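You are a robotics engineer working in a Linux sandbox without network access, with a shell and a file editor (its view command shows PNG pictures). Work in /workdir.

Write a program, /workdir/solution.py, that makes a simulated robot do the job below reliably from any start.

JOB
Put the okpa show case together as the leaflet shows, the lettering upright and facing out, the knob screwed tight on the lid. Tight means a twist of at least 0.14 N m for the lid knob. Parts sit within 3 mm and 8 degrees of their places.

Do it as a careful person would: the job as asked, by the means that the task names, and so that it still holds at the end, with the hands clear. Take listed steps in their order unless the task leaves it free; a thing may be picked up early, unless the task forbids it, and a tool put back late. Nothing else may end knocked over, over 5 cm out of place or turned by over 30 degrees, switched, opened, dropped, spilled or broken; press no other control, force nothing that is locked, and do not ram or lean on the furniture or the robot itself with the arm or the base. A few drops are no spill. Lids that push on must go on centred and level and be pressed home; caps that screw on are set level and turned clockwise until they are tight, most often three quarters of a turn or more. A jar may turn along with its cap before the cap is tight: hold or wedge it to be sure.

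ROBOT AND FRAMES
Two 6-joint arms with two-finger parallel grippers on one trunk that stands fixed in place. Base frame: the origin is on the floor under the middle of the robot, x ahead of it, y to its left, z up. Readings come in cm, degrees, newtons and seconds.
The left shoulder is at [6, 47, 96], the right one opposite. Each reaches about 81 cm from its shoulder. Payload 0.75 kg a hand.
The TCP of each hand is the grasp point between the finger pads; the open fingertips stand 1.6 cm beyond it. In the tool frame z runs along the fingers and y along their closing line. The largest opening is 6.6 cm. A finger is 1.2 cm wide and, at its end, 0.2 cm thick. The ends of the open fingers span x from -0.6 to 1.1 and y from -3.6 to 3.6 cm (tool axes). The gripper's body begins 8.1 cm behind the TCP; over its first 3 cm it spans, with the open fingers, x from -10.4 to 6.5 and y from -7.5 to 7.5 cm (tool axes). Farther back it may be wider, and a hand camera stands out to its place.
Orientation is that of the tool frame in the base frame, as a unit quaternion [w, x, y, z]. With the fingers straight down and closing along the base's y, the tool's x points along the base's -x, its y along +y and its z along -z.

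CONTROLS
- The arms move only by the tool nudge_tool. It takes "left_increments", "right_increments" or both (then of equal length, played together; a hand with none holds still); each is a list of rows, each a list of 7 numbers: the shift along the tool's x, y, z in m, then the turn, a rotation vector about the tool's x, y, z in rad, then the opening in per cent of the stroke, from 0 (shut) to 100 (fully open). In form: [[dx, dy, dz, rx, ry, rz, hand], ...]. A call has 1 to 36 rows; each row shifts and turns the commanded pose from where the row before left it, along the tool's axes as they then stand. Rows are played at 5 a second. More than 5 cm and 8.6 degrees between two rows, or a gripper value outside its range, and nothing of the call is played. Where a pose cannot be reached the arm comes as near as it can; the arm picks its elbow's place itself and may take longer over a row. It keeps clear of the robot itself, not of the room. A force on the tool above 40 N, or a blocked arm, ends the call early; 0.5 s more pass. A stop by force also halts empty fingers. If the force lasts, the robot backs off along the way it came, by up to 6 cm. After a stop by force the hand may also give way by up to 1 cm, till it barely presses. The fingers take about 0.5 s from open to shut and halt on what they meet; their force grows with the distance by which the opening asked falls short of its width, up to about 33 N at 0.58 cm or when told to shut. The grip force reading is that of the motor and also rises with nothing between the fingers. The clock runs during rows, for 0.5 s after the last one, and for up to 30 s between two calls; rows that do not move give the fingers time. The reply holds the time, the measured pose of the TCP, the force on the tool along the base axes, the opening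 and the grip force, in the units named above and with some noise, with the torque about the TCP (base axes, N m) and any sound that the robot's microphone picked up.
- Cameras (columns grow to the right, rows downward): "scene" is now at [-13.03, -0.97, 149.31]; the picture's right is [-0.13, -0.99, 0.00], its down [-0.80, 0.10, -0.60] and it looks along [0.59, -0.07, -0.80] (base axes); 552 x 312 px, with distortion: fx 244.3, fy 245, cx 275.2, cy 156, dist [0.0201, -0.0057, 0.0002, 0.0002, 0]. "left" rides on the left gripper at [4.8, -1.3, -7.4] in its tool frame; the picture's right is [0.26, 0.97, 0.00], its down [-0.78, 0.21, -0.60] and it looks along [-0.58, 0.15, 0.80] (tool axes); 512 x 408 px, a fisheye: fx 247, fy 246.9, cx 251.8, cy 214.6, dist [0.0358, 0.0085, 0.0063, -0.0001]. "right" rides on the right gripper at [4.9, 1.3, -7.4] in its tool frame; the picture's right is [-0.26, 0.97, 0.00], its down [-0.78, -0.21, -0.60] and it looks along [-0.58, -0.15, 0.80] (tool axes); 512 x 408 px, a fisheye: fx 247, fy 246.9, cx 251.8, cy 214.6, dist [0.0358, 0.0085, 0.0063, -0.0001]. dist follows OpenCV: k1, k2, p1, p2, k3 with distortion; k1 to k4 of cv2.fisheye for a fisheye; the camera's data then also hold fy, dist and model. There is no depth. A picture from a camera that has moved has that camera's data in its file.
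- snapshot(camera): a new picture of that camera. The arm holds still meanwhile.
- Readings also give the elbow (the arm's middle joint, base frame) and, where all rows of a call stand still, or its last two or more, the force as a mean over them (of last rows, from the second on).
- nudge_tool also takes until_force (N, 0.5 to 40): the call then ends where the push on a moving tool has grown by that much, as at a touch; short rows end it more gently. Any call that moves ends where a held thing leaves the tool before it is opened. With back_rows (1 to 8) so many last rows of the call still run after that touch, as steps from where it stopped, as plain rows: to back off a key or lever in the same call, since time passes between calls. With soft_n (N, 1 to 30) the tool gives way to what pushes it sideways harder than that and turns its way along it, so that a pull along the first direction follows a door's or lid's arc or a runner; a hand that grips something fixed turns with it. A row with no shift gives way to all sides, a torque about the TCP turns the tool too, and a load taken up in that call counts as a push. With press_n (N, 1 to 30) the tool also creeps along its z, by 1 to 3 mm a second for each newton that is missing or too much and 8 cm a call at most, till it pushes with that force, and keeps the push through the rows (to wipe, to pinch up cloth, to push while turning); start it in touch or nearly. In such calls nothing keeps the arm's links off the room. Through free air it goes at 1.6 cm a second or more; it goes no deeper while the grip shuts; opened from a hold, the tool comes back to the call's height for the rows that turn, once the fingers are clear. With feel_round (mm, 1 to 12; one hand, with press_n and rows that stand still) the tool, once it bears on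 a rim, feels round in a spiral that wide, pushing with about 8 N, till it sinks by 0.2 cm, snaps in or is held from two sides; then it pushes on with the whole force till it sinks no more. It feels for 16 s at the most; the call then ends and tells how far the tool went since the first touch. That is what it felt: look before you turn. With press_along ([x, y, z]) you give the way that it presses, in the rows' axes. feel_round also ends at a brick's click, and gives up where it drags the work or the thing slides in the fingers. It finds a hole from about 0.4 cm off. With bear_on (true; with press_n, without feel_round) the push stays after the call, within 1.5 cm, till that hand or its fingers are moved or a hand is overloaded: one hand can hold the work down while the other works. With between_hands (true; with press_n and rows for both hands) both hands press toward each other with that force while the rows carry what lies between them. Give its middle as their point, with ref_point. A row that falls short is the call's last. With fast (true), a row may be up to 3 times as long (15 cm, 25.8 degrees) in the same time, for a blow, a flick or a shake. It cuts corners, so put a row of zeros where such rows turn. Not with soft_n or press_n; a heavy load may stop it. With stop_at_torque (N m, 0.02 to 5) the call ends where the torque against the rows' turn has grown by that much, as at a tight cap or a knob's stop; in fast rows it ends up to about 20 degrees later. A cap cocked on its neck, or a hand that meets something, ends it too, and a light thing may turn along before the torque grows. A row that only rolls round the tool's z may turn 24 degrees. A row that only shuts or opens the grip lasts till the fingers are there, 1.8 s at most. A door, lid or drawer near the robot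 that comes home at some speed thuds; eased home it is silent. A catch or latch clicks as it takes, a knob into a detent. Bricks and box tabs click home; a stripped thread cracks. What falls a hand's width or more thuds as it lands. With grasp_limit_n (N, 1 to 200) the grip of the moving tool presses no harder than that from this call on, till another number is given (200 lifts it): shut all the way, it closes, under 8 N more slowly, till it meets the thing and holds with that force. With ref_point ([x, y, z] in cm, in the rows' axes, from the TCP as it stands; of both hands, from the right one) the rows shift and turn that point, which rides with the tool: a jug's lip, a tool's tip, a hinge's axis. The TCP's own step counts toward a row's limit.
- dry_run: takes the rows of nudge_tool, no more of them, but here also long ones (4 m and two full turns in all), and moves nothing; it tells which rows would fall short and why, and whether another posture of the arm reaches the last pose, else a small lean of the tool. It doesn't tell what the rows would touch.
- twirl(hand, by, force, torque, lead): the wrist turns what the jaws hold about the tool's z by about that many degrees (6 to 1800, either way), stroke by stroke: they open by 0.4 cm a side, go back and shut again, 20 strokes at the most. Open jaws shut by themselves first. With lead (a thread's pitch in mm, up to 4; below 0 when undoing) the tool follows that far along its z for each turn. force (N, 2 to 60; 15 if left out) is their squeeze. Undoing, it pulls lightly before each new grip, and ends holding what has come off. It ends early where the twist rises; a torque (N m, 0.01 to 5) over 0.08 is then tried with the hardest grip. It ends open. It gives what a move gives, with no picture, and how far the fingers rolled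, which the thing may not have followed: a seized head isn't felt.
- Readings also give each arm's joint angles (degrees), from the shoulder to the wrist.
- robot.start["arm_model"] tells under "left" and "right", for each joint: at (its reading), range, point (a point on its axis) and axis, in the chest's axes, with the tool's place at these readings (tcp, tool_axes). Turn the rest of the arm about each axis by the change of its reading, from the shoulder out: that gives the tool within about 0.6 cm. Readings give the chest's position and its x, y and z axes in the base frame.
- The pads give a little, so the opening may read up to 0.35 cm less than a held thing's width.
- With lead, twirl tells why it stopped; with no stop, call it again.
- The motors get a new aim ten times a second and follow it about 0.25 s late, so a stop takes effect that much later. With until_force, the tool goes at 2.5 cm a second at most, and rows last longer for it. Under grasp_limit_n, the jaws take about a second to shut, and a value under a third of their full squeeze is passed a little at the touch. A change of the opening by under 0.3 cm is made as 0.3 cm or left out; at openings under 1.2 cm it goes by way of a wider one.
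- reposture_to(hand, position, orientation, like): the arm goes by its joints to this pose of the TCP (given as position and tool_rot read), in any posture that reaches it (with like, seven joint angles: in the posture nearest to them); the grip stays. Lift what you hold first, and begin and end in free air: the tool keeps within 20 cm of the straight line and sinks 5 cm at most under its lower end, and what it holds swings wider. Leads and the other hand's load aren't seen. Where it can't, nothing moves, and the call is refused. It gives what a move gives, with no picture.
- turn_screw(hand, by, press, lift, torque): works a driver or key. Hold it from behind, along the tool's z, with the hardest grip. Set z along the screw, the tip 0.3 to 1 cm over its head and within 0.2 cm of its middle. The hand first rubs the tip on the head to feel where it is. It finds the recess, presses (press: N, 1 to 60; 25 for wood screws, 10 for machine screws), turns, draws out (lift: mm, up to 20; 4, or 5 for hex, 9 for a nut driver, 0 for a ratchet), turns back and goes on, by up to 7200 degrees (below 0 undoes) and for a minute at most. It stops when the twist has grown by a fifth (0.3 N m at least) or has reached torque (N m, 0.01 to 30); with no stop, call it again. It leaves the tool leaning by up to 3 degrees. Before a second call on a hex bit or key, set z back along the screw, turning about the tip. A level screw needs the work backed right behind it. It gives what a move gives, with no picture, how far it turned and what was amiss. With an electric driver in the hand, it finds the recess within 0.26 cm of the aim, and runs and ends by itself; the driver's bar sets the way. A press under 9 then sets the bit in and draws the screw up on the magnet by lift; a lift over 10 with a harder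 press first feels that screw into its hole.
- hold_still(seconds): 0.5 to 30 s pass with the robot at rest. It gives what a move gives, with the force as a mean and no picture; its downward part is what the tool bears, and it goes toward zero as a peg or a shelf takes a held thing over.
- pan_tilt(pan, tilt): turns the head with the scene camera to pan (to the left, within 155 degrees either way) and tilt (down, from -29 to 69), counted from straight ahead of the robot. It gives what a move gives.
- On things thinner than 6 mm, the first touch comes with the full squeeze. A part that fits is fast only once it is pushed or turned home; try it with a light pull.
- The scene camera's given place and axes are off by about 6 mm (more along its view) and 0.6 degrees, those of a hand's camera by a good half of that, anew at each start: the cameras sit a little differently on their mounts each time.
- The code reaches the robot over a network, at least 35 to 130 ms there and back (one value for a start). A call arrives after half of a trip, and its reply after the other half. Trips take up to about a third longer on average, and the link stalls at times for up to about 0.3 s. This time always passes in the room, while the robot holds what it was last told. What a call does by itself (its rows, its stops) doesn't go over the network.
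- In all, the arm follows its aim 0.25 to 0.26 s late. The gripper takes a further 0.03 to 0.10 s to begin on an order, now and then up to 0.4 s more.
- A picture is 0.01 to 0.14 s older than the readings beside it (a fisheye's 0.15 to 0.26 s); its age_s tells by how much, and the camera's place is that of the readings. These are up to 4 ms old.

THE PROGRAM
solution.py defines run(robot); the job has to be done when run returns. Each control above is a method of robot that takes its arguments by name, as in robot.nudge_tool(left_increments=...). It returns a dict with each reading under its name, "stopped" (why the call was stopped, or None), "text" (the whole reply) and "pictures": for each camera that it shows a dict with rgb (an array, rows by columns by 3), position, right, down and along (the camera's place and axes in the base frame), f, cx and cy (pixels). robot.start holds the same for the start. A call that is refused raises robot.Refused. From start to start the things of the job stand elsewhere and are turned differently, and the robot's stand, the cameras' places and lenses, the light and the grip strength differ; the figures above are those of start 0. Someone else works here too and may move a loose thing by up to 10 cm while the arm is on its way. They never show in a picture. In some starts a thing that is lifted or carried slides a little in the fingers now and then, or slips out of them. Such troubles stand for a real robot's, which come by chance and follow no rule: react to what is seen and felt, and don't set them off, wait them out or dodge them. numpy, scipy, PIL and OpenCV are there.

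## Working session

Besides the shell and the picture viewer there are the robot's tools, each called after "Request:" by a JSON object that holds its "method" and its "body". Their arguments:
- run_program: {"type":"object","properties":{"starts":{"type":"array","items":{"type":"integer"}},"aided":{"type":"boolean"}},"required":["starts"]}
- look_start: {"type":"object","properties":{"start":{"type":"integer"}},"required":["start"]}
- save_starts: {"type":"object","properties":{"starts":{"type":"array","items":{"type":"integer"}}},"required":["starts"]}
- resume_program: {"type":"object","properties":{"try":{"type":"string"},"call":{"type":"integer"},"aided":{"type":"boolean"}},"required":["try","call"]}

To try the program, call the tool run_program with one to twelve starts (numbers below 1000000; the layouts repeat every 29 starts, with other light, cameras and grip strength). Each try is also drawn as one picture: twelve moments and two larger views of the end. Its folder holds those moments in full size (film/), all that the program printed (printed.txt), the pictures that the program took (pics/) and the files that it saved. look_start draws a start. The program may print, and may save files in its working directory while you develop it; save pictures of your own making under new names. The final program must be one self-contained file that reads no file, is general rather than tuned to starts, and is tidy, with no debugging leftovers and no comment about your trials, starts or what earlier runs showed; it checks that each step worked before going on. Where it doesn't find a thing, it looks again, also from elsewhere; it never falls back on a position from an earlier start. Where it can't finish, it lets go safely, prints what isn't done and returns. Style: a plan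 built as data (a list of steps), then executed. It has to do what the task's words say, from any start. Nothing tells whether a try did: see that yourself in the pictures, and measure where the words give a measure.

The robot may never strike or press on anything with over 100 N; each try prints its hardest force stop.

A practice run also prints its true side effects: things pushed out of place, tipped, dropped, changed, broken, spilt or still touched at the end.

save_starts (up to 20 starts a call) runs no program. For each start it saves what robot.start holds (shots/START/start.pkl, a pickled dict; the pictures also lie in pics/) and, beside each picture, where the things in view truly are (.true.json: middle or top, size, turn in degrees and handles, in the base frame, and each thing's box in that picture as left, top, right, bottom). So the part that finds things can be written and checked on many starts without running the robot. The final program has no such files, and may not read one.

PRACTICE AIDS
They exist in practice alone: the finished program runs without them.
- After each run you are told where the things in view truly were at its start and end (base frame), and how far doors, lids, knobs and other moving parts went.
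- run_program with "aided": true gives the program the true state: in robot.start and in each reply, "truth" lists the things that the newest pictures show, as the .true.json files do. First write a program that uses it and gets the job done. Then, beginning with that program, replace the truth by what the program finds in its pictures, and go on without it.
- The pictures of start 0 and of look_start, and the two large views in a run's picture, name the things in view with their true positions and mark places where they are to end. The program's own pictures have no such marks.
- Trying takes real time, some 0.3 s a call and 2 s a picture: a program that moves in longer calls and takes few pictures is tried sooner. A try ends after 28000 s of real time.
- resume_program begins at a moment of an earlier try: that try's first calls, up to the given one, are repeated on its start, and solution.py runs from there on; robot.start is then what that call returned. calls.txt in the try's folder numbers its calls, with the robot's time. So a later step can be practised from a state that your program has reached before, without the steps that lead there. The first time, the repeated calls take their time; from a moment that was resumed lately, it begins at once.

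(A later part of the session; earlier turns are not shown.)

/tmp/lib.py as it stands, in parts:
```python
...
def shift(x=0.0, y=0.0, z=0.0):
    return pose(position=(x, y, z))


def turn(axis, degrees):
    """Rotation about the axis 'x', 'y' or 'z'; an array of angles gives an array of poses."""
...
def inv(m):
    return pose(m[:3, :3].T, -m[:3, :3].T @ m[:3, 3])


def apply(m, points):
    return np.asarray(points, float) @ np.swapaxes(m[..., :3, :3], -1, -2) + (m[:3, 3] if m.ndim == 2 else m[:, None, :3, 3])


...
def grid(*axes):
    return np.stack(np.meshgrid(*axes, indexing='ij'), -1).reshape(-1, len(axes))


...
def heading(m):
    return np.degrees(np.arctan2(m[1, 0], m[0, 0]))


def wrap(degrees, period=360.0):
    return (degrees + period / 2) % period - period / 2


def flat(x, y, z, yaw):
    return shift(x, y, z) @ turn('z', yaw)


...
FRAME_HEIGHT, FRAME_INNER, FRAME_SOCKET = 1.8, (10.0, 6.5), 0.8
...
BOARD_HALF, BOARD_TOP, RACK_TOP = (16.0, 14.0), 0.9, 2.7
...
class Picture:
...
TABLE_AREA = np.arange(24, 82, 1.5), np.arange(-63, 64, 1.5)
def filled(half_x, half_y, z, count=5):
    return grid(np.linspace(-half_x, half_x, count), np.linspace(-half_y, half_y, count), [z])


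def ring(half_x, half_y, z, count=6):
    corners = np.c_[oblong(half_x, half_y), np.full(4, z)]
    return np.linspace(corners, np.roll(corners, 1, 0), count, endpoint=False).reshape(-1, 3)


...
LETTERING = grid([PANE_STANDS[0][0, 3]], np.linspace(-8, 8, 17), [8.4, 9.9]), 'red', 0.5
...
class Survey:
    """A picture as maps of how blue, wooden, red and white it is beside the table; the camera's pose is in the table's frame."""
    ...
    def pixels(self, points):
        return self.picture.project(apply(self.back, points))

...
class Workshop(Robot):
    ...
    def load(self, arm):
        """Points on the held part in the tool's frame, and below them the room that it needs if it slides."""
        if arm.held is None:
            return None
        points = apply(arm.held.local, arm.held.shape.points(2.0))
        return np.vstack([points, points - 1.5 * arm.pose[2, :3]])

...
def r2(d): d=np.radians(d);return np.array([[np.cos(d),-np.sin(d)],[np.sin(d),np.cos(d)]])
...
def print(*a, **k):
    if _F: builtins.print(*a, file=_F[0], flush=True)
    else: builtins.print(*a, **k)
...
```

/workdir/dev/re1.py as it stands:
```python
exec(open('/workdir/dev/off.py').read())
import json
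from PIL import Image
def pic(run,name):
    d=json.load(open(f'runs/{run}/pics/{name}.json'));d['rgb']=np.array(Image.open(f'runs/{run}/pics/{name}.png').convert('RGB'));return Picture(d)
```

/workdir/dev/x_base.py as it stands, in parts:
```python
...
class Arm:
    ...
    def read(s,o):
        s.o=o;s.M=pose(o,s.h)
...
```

View /workdir/pics/a.png

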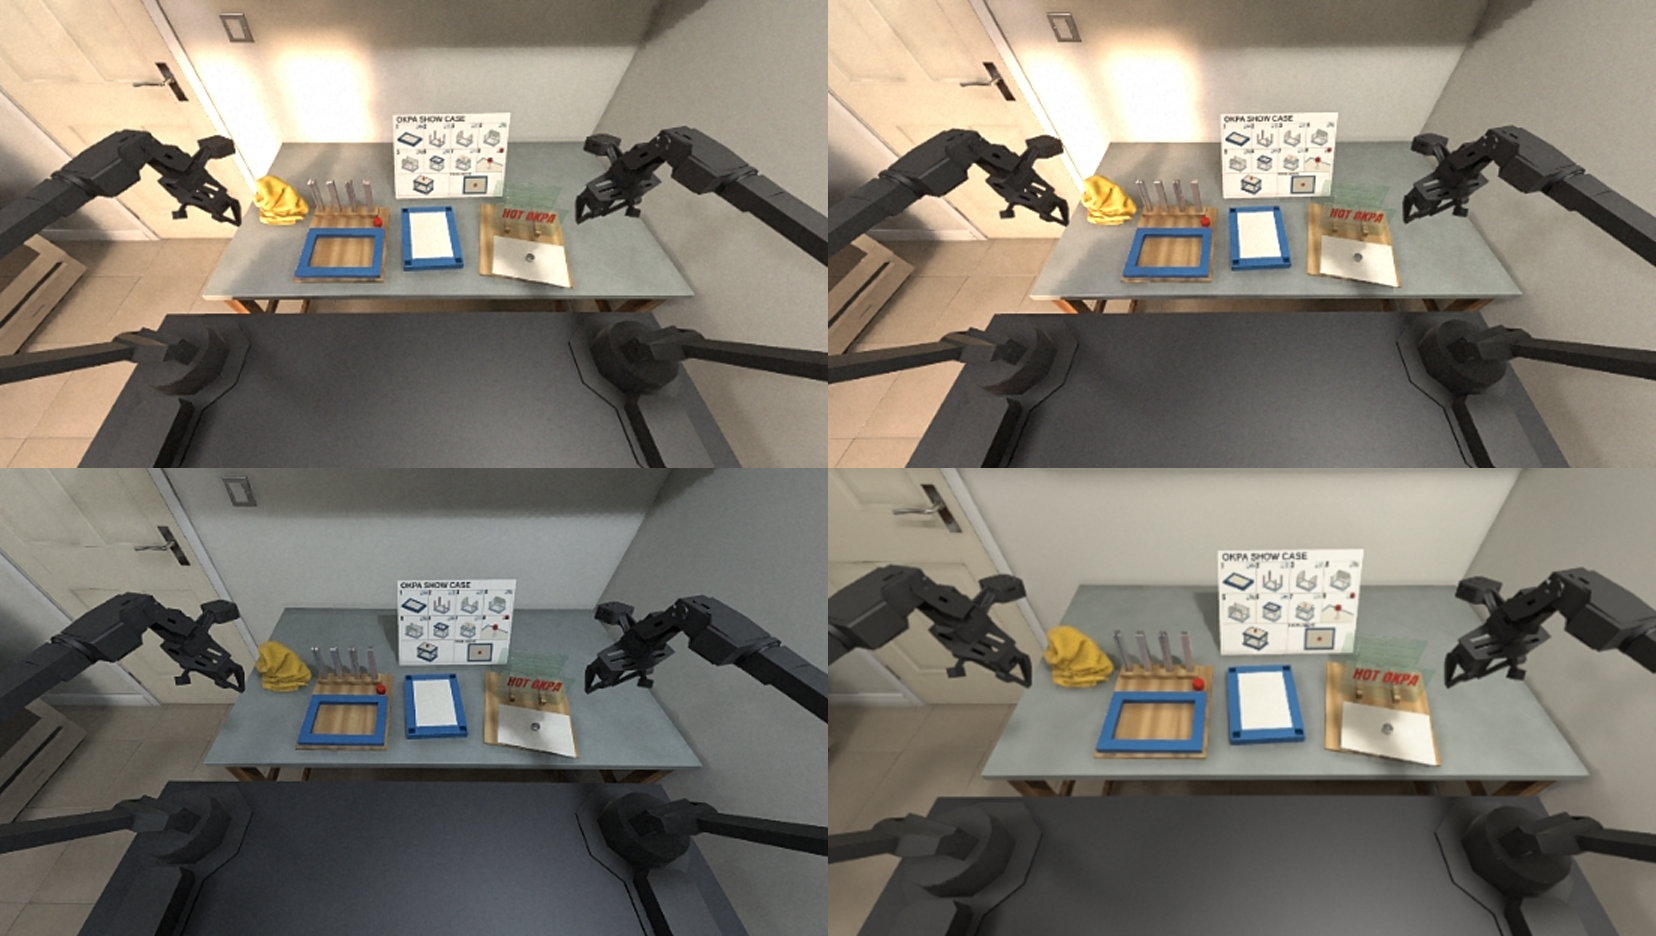

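```bash
cd /workdir && export OMP_NUM_THREADS=1 && cat > /tmp/b.py <<'EOF'
exec(open('/workdir/dev/re1.py').read())
S=pickle.load(open('dev/scenes.pkl','rb'))
out=[]
def truth(T):
    g=lambda n:[t for t in T if t['name']==n]
    ps=sorted(g('corner post'),key=lambda t:t['centre'][1]);ya=ps[0]['yaw']
    L=np.mean([p['centre'][:2] for p in ps],0)-r2(ya)@[12.55,1.5]
    p=g('lettered pane')[0];yb=p['yaw']+90;R=np.array(p['centre'][:2])-r2(yb)@[3.6,0]
    return flat(*L,0,ya),flat(*R,0,yb),g
rows=[]
for r,s,p,T in S:
    try: L,R,g=truth(T)
    except Exception as e: print(r,e);continue
    f=g('top frame')[0];l=g('show case lid')[0];k=g('lid knob');pl=g('show case plinth')[0]
    rows.append([*L[:2,3],heading(L),*R[:2,3],heading(R),*apply(inv(L),f['centre'])[:2],wrap(f['yaw']-heading(L),180),*apply(inv(R),l['centre'])[:2],wrap(l['yaw']-heading(R),180),*apply(inv(L),pl['centre'])[:2],*apply(inv(R),pl['centre'])[:2]])
rows=np.array(rows);rows[:,[8,11]]%=180;np.set_printoptions(precision=1,suppress=True,linewidth=200)
print(len(rows));print(rows.min(0));print(rows.max(0));print(np.median(rows,0))
EOF
python3 /tmp/b.py
```

```text
111
[ 41.8  19.7  -5.   42.4 -44.2 -10.   -5.8  -0.2  77.   -9.7  -7.   75.   -7.1 -35.2  -4.7  26.4]
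[ 49.6  40.3   8.   48.3 -20.6  10.   -5.4   3.3  90.   -5.7   3.4 100.    5.6 -26.9   7.7  34.9]
[ 45.9  31.4   0.   47.1 -30.3   0.   -5.4   0.   90.   -7.8  -0.   90.   -1.2 -31.1   0.5  31.1]
```

```bash
cd /workdir && export OMP_NUM_THREADS=1 && cat > /tmp/b.py <<'EOF'
exec(open('/workdir/dev/re1.py').read())
S=pickle.load(open('dev/scenes.pkl','rb'))
def truth(T):
    g=lambda n:[t for t in T if t['name']==n]
    ps=sorted(g('corner post'),key=lambda t:t['centre'][1]);ya=ps[0]['yaw']
    L=np.mean([p['centre'][:2] for p in ps],0)-r2(ya)@[12.55,1.5]
    p=g('lettered pane')[0];yb=p['yaw']+90;R=np.array(p['centre'][:2])-r2(yb)@[3.6,0]
    return flat(*L,0,ya),flat(*R,0,yb),g
feats={'ringwood':(ring(15,13,BOARD_TOP,10),'wood'),'ringany':(ring(15,13,BOARD_TOP,10),'any'),'fillany':(filled(12,10,BOARD_TOP),'any'),
 'outwood':(ring(17.5,15.5,.5,10),'wood'),'outany':(ring(17.5,15.5,.5,10),'any'),
 'frame':(apply(shift(-5.5),ring(8,11.5,BOARD_TOP+FRAME_HEIGHT)),'blue'),'inwood':(apply(shift(-5),filled(3,7,BOARD_TOP)),'wood'),
 'midwood':(apply(shift(7.5),filled(1.5,11,BOARD_TOP)),'wood'),'fillwood':(filled(12,10,BOARD_TOP),'wood'),'letter':LETTERING[:2],
 'fillblue':(apply(shift(-5.5),filled(9,12,BOARD_TOP+1.8,9)),'blue'),'fillwhite':(apply(shift(-7.8),filled(6,9,BOARD_TOP+1.3,5)),'white')}
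D=[]
for r,s,p,T in S:
    L,R,g=truth(T);P=Picture(p);sv=Survey(P,inv(shift(z=74))@P.given)
    xs,ys=TABLE_AREA
    for side,B in((1,L),(-1,R)):
        opts=grid(xs,ys[ys*side>0],range(-30,31,5));pl=turn('z',opts[:,2]);pl[:,:2,3]=opts[:,:2];F=[]
        for k,(pts,t) in feats.items():
            q=apply(pl,pts);c,rw=np.moveaxis(sv.pixels(q).astype(np.float32),-1,0)
            F.append((cv2.remap(sv.maps[t].astype(np.float32),c,rw,cv2.INTER_LINEAR)*(q[...,0]>sv.front)).mean(1))
        d=np.hypot(*(opts[:,:2]-B[:2,3]).T);a=np.abs(opts[:,2]-heading(B))
        D.append((r,side,np.array(F,np.float16).T,d.astype(np.float16),a.astype(np.float16)))
pickle.dump((list(feats),D),open('/tmp/feat.pkl','wb'))
EOF
time python3 /tmp/b.py; cat > /tmp/c.py <<'EOF'
import pickle,numpy as np
names,D=pickle.load(open('/tmp/feat.pkl','rb'))
def ev(w,side):
    v=np.array([w.get(n,0) for n in names],np.float32);M=[];E=[];TS=[];N=[]
    for r,s,F,d,a in D:
        if s!=side: continue
        sc=F.astype(np.float32)@v;b=sc.argmax();t=sc[(d<3)&(a<8)].max()
        M.append((t-sc[d>10].max(),r));E.append((d[b],a[b]));TS.append(t);N.append(t-sc[(d>4)|(a>12)].max())
    M.sort();E=np.array(E,float)
    print(side,w,'\n   margin',[('%.2f'%m,r[4:]) for m,r in M[:4]],'near %.2f'%min(N),'true min %.2f med %.2f'%(min(TS),np.median(TS)),'err',np.percentile(E,[50,95,100],axis=0).T.round(1).tolist())
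base=dict(ringwood=.5,ringany=.3,fillany=.3,outwood=-.7)
ev(base,1);ev({**base,'letter':.5},-1)
for ex in [dict(frame=.4),dict(midwood=.3),dict(midwood=.3,frame=.4),dict(outany=-.3),dict(outany=-.3,frame=.4),dict(outany=-.3,frame=.4,midwood=.3),dict(outany=-.3,midwood=.3),dict(outany=-.3,midwood=.3,inwood=.2)]:
    ev({**base,**ex},1)
for ex in [dict(outany=-.3),dict(outany=-.3,midwood=.3)]:
    ev({**base,'letter':.5,**ex},-1);ev({**base,**ex},-1)
EOF
python3 /tmp/c.py
```

```text
1 {'ringwood': 0.5, 'ringany': 0.3, 'fillany': 0.3, 'outwood': -0.7} 
   margin [('-0.01', 'start105'), ('0.01', 'start105'), ('0.04', 'start64'), ('0.06', 'start97')] near -0.01 true min 0.57 med 0.68 err [[1.3, 2.4, 42.8], [2.0, 6.0, 29.0]]
-1 {'ringwood': 0.5, 'ringany': 0.3, 'fillany': 0.3, 'outwood': -0.7, 'letter': 0.5} 
   margin [('0.17', 'start61'), ('0.23', 'start44'), ('0.24', 'start105'), ('0.26', 'start57')] near -0.13 true min 0.80 med 1.07 err [[1.1, 2.6, 3.5], [1.0, 4.0, 5.0]]
1 {'ringwood': 0.5, 'ringany': 0.3, 'fillany': 0.3, 'outwood': -0.7, 'frame': 0.4} 
   margin [('0.22', 'start84'), ('0.22', 'start87'), ('0.22', 'start29'), ('0.23', 'start95')] near -0.01 true min 0.95 med 1.07 err [[1.2, 2.2, 3.4], [2.0, 5.0, 8.0]]
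1 {'ringwood': 0.5, 'ringany': 0.3, 'fillany': 0.3, 'outwood': -0.7, 'midwood': 0.3} 
   margin [('0.04', 'start6'), ('0.05', 'start64'), ('0.06', 'start29'), ('0.06', 'start105')] near -0.02 true min 0.78 med 0.91 err [[1.4, 2.8, 7.3], [2.0, 5.0, 7.0]]
1 {'ringwood': 0.5, 'ringany': 0.3, 'fillany': 0.3, 'outwood': -0.7, 'midwood': 0.3, 'frame': 0.4} 
   margin [('0.22', 'start95'), ('0.32', 'start6'), ('0.34', 'start29'), ('0.34', 'start64')] near -0.04 true min 1.16 med 1.29 err [[1.2, 2.4, 3.3], [2.0, 5.0, 13.0]]
1 {'ringwood': 0.5, 'ringany': 0.3, 'fillany': 0.3, 'outwood': -0.7, 'outany': -0.3} 
   margin [('0.15', 'start84'), ('0.15', 'start64'), ('0.17', 'start105'), ('0.17', 'start108')] near -0.02 true min 0.52 med 0.64 err [[1.2, 2.4, 3.3], [2.0, 4.5, 6.0]]
1 {'ringwood': 0.5, 'ringany': 0.3, 'fillany': 0.3, 'outwood': -0.7, 'outany': -0.3, 'frame': 0.4} 
   margin [('0.20', 'start84'), ('0.25', 'start87'), ('0.26', 'start26'), ('0.27', 'start89')] near 0.03 true min 0.88 med 1.04 err [[1.2, 2.4, 3.3], [2.0, 5.0, 8.0]]
1 {'ringwood': 0.5, 'ringany': 0.3, 'fillany': 0.3, 'outwood': -0.7, 'outany': -0.3, 'frame': 0.4, 'midwood': 0.3} 
   margin [('0.29', 'start95'), ('0.42', 'start84'), ('0.45', 'start87'), ('0.45', 'start111')] near 0.01 true min 1.12 med 1.27 err [[1.3, 2.6, 3.4], [2.0, 4.5, 8.0]]
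1 {'ringwood': 0.5, 'ringany': 0.3, 'fillany': 0.3, 'outwood': -0.7, 'outany': -0.3, 'midwood': 0.3} 
   margin [('0.17', 'start6'), ('0.18', 'start87'), ('0.19', 'start64'), ('0.19', 'start29')] near -0.03 true min 0.74 med 0.89 err [[1.3, 2.6, 3.4], [2.0, 4.5, 7.0]]
1 {'ringwood': 0.5, 'ringany': 0.3, 'fillany': 0.3, 'outwood': -0.7, 'outany': -0.3, 'midwood': 0.3, 'inwood': 0.2} 
   margin [('0.28', 'start6'), ('0.30', 'start64'), ('0.31', 'start29'), ('0.32', 'start84')] near 0.00 true min 0.92 med 1.07 err [[1.3, 2.6, 3.3], [2.0, 5.0, 7.0]]
-1 {'ringwood': 0.5, 'ringany': 0.3, 'fillany': 0.3, 'outwood': -0.7, 'letter': 0.5, 'outany': -0.3} 
   margin [('0.15', 'start61'), ('0.26', 'start105'), ('0.27', 'start44'), ('0.29', 'start57')] near -0.16 true min 0.66 med 0.99 err [[1.1, 2.6, 3.5], [1.0, 4.0, 5.0]]
-1 {'ringwood': 0.5, 'ringany': 0.3, 'fillany': 0.3, 'outwood': -0.7, 'outany': -0.3} 
   margin [('0.01', 'start61'), ('0.05', 'start105'), ('0.05', 'start34'), ('0.07', 'start18')] near -0.06 true min 0.52 med 0.71 err [[1.1, 2.5, 4.8], [1.0, 3.0, 6.0]]
-1 {'ringwood': 0.5, 'ringany': 0.3, 'fillany': 0.3, 'outwood': -0.7, 'letter': 0.5, 'outany': -0.3, 'midwood': 0.3} 
   margin [('0.25', 'start61'), ('0.41', 'start57'), ('0.42', 'start81'), ('0.45', 'start56')] near -0.15 true min 0.85 med 1.21 err [[1.0, 2.6, 3.5], [1.0, 4.0, 6.0]]
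-1 {'ringwood': 0.5, 'ringany': 0.3, 'fillany': 0.3, 'outwood': -0.7, 'outany': -0.3, 'midwood': 0.3} 
   margin [('0.16', 'start61'), ('0.17', 'start18'), ('0.26', 'start57'), ('0.28', 'start105')] near -0.11 true min 0.72 med 0.92 err [[1.1, 3.4, 4.8], [1.0, 3.0, 4.0]]
real	2m34.344s
user	2m23.951s
sys	0m14.185s
```

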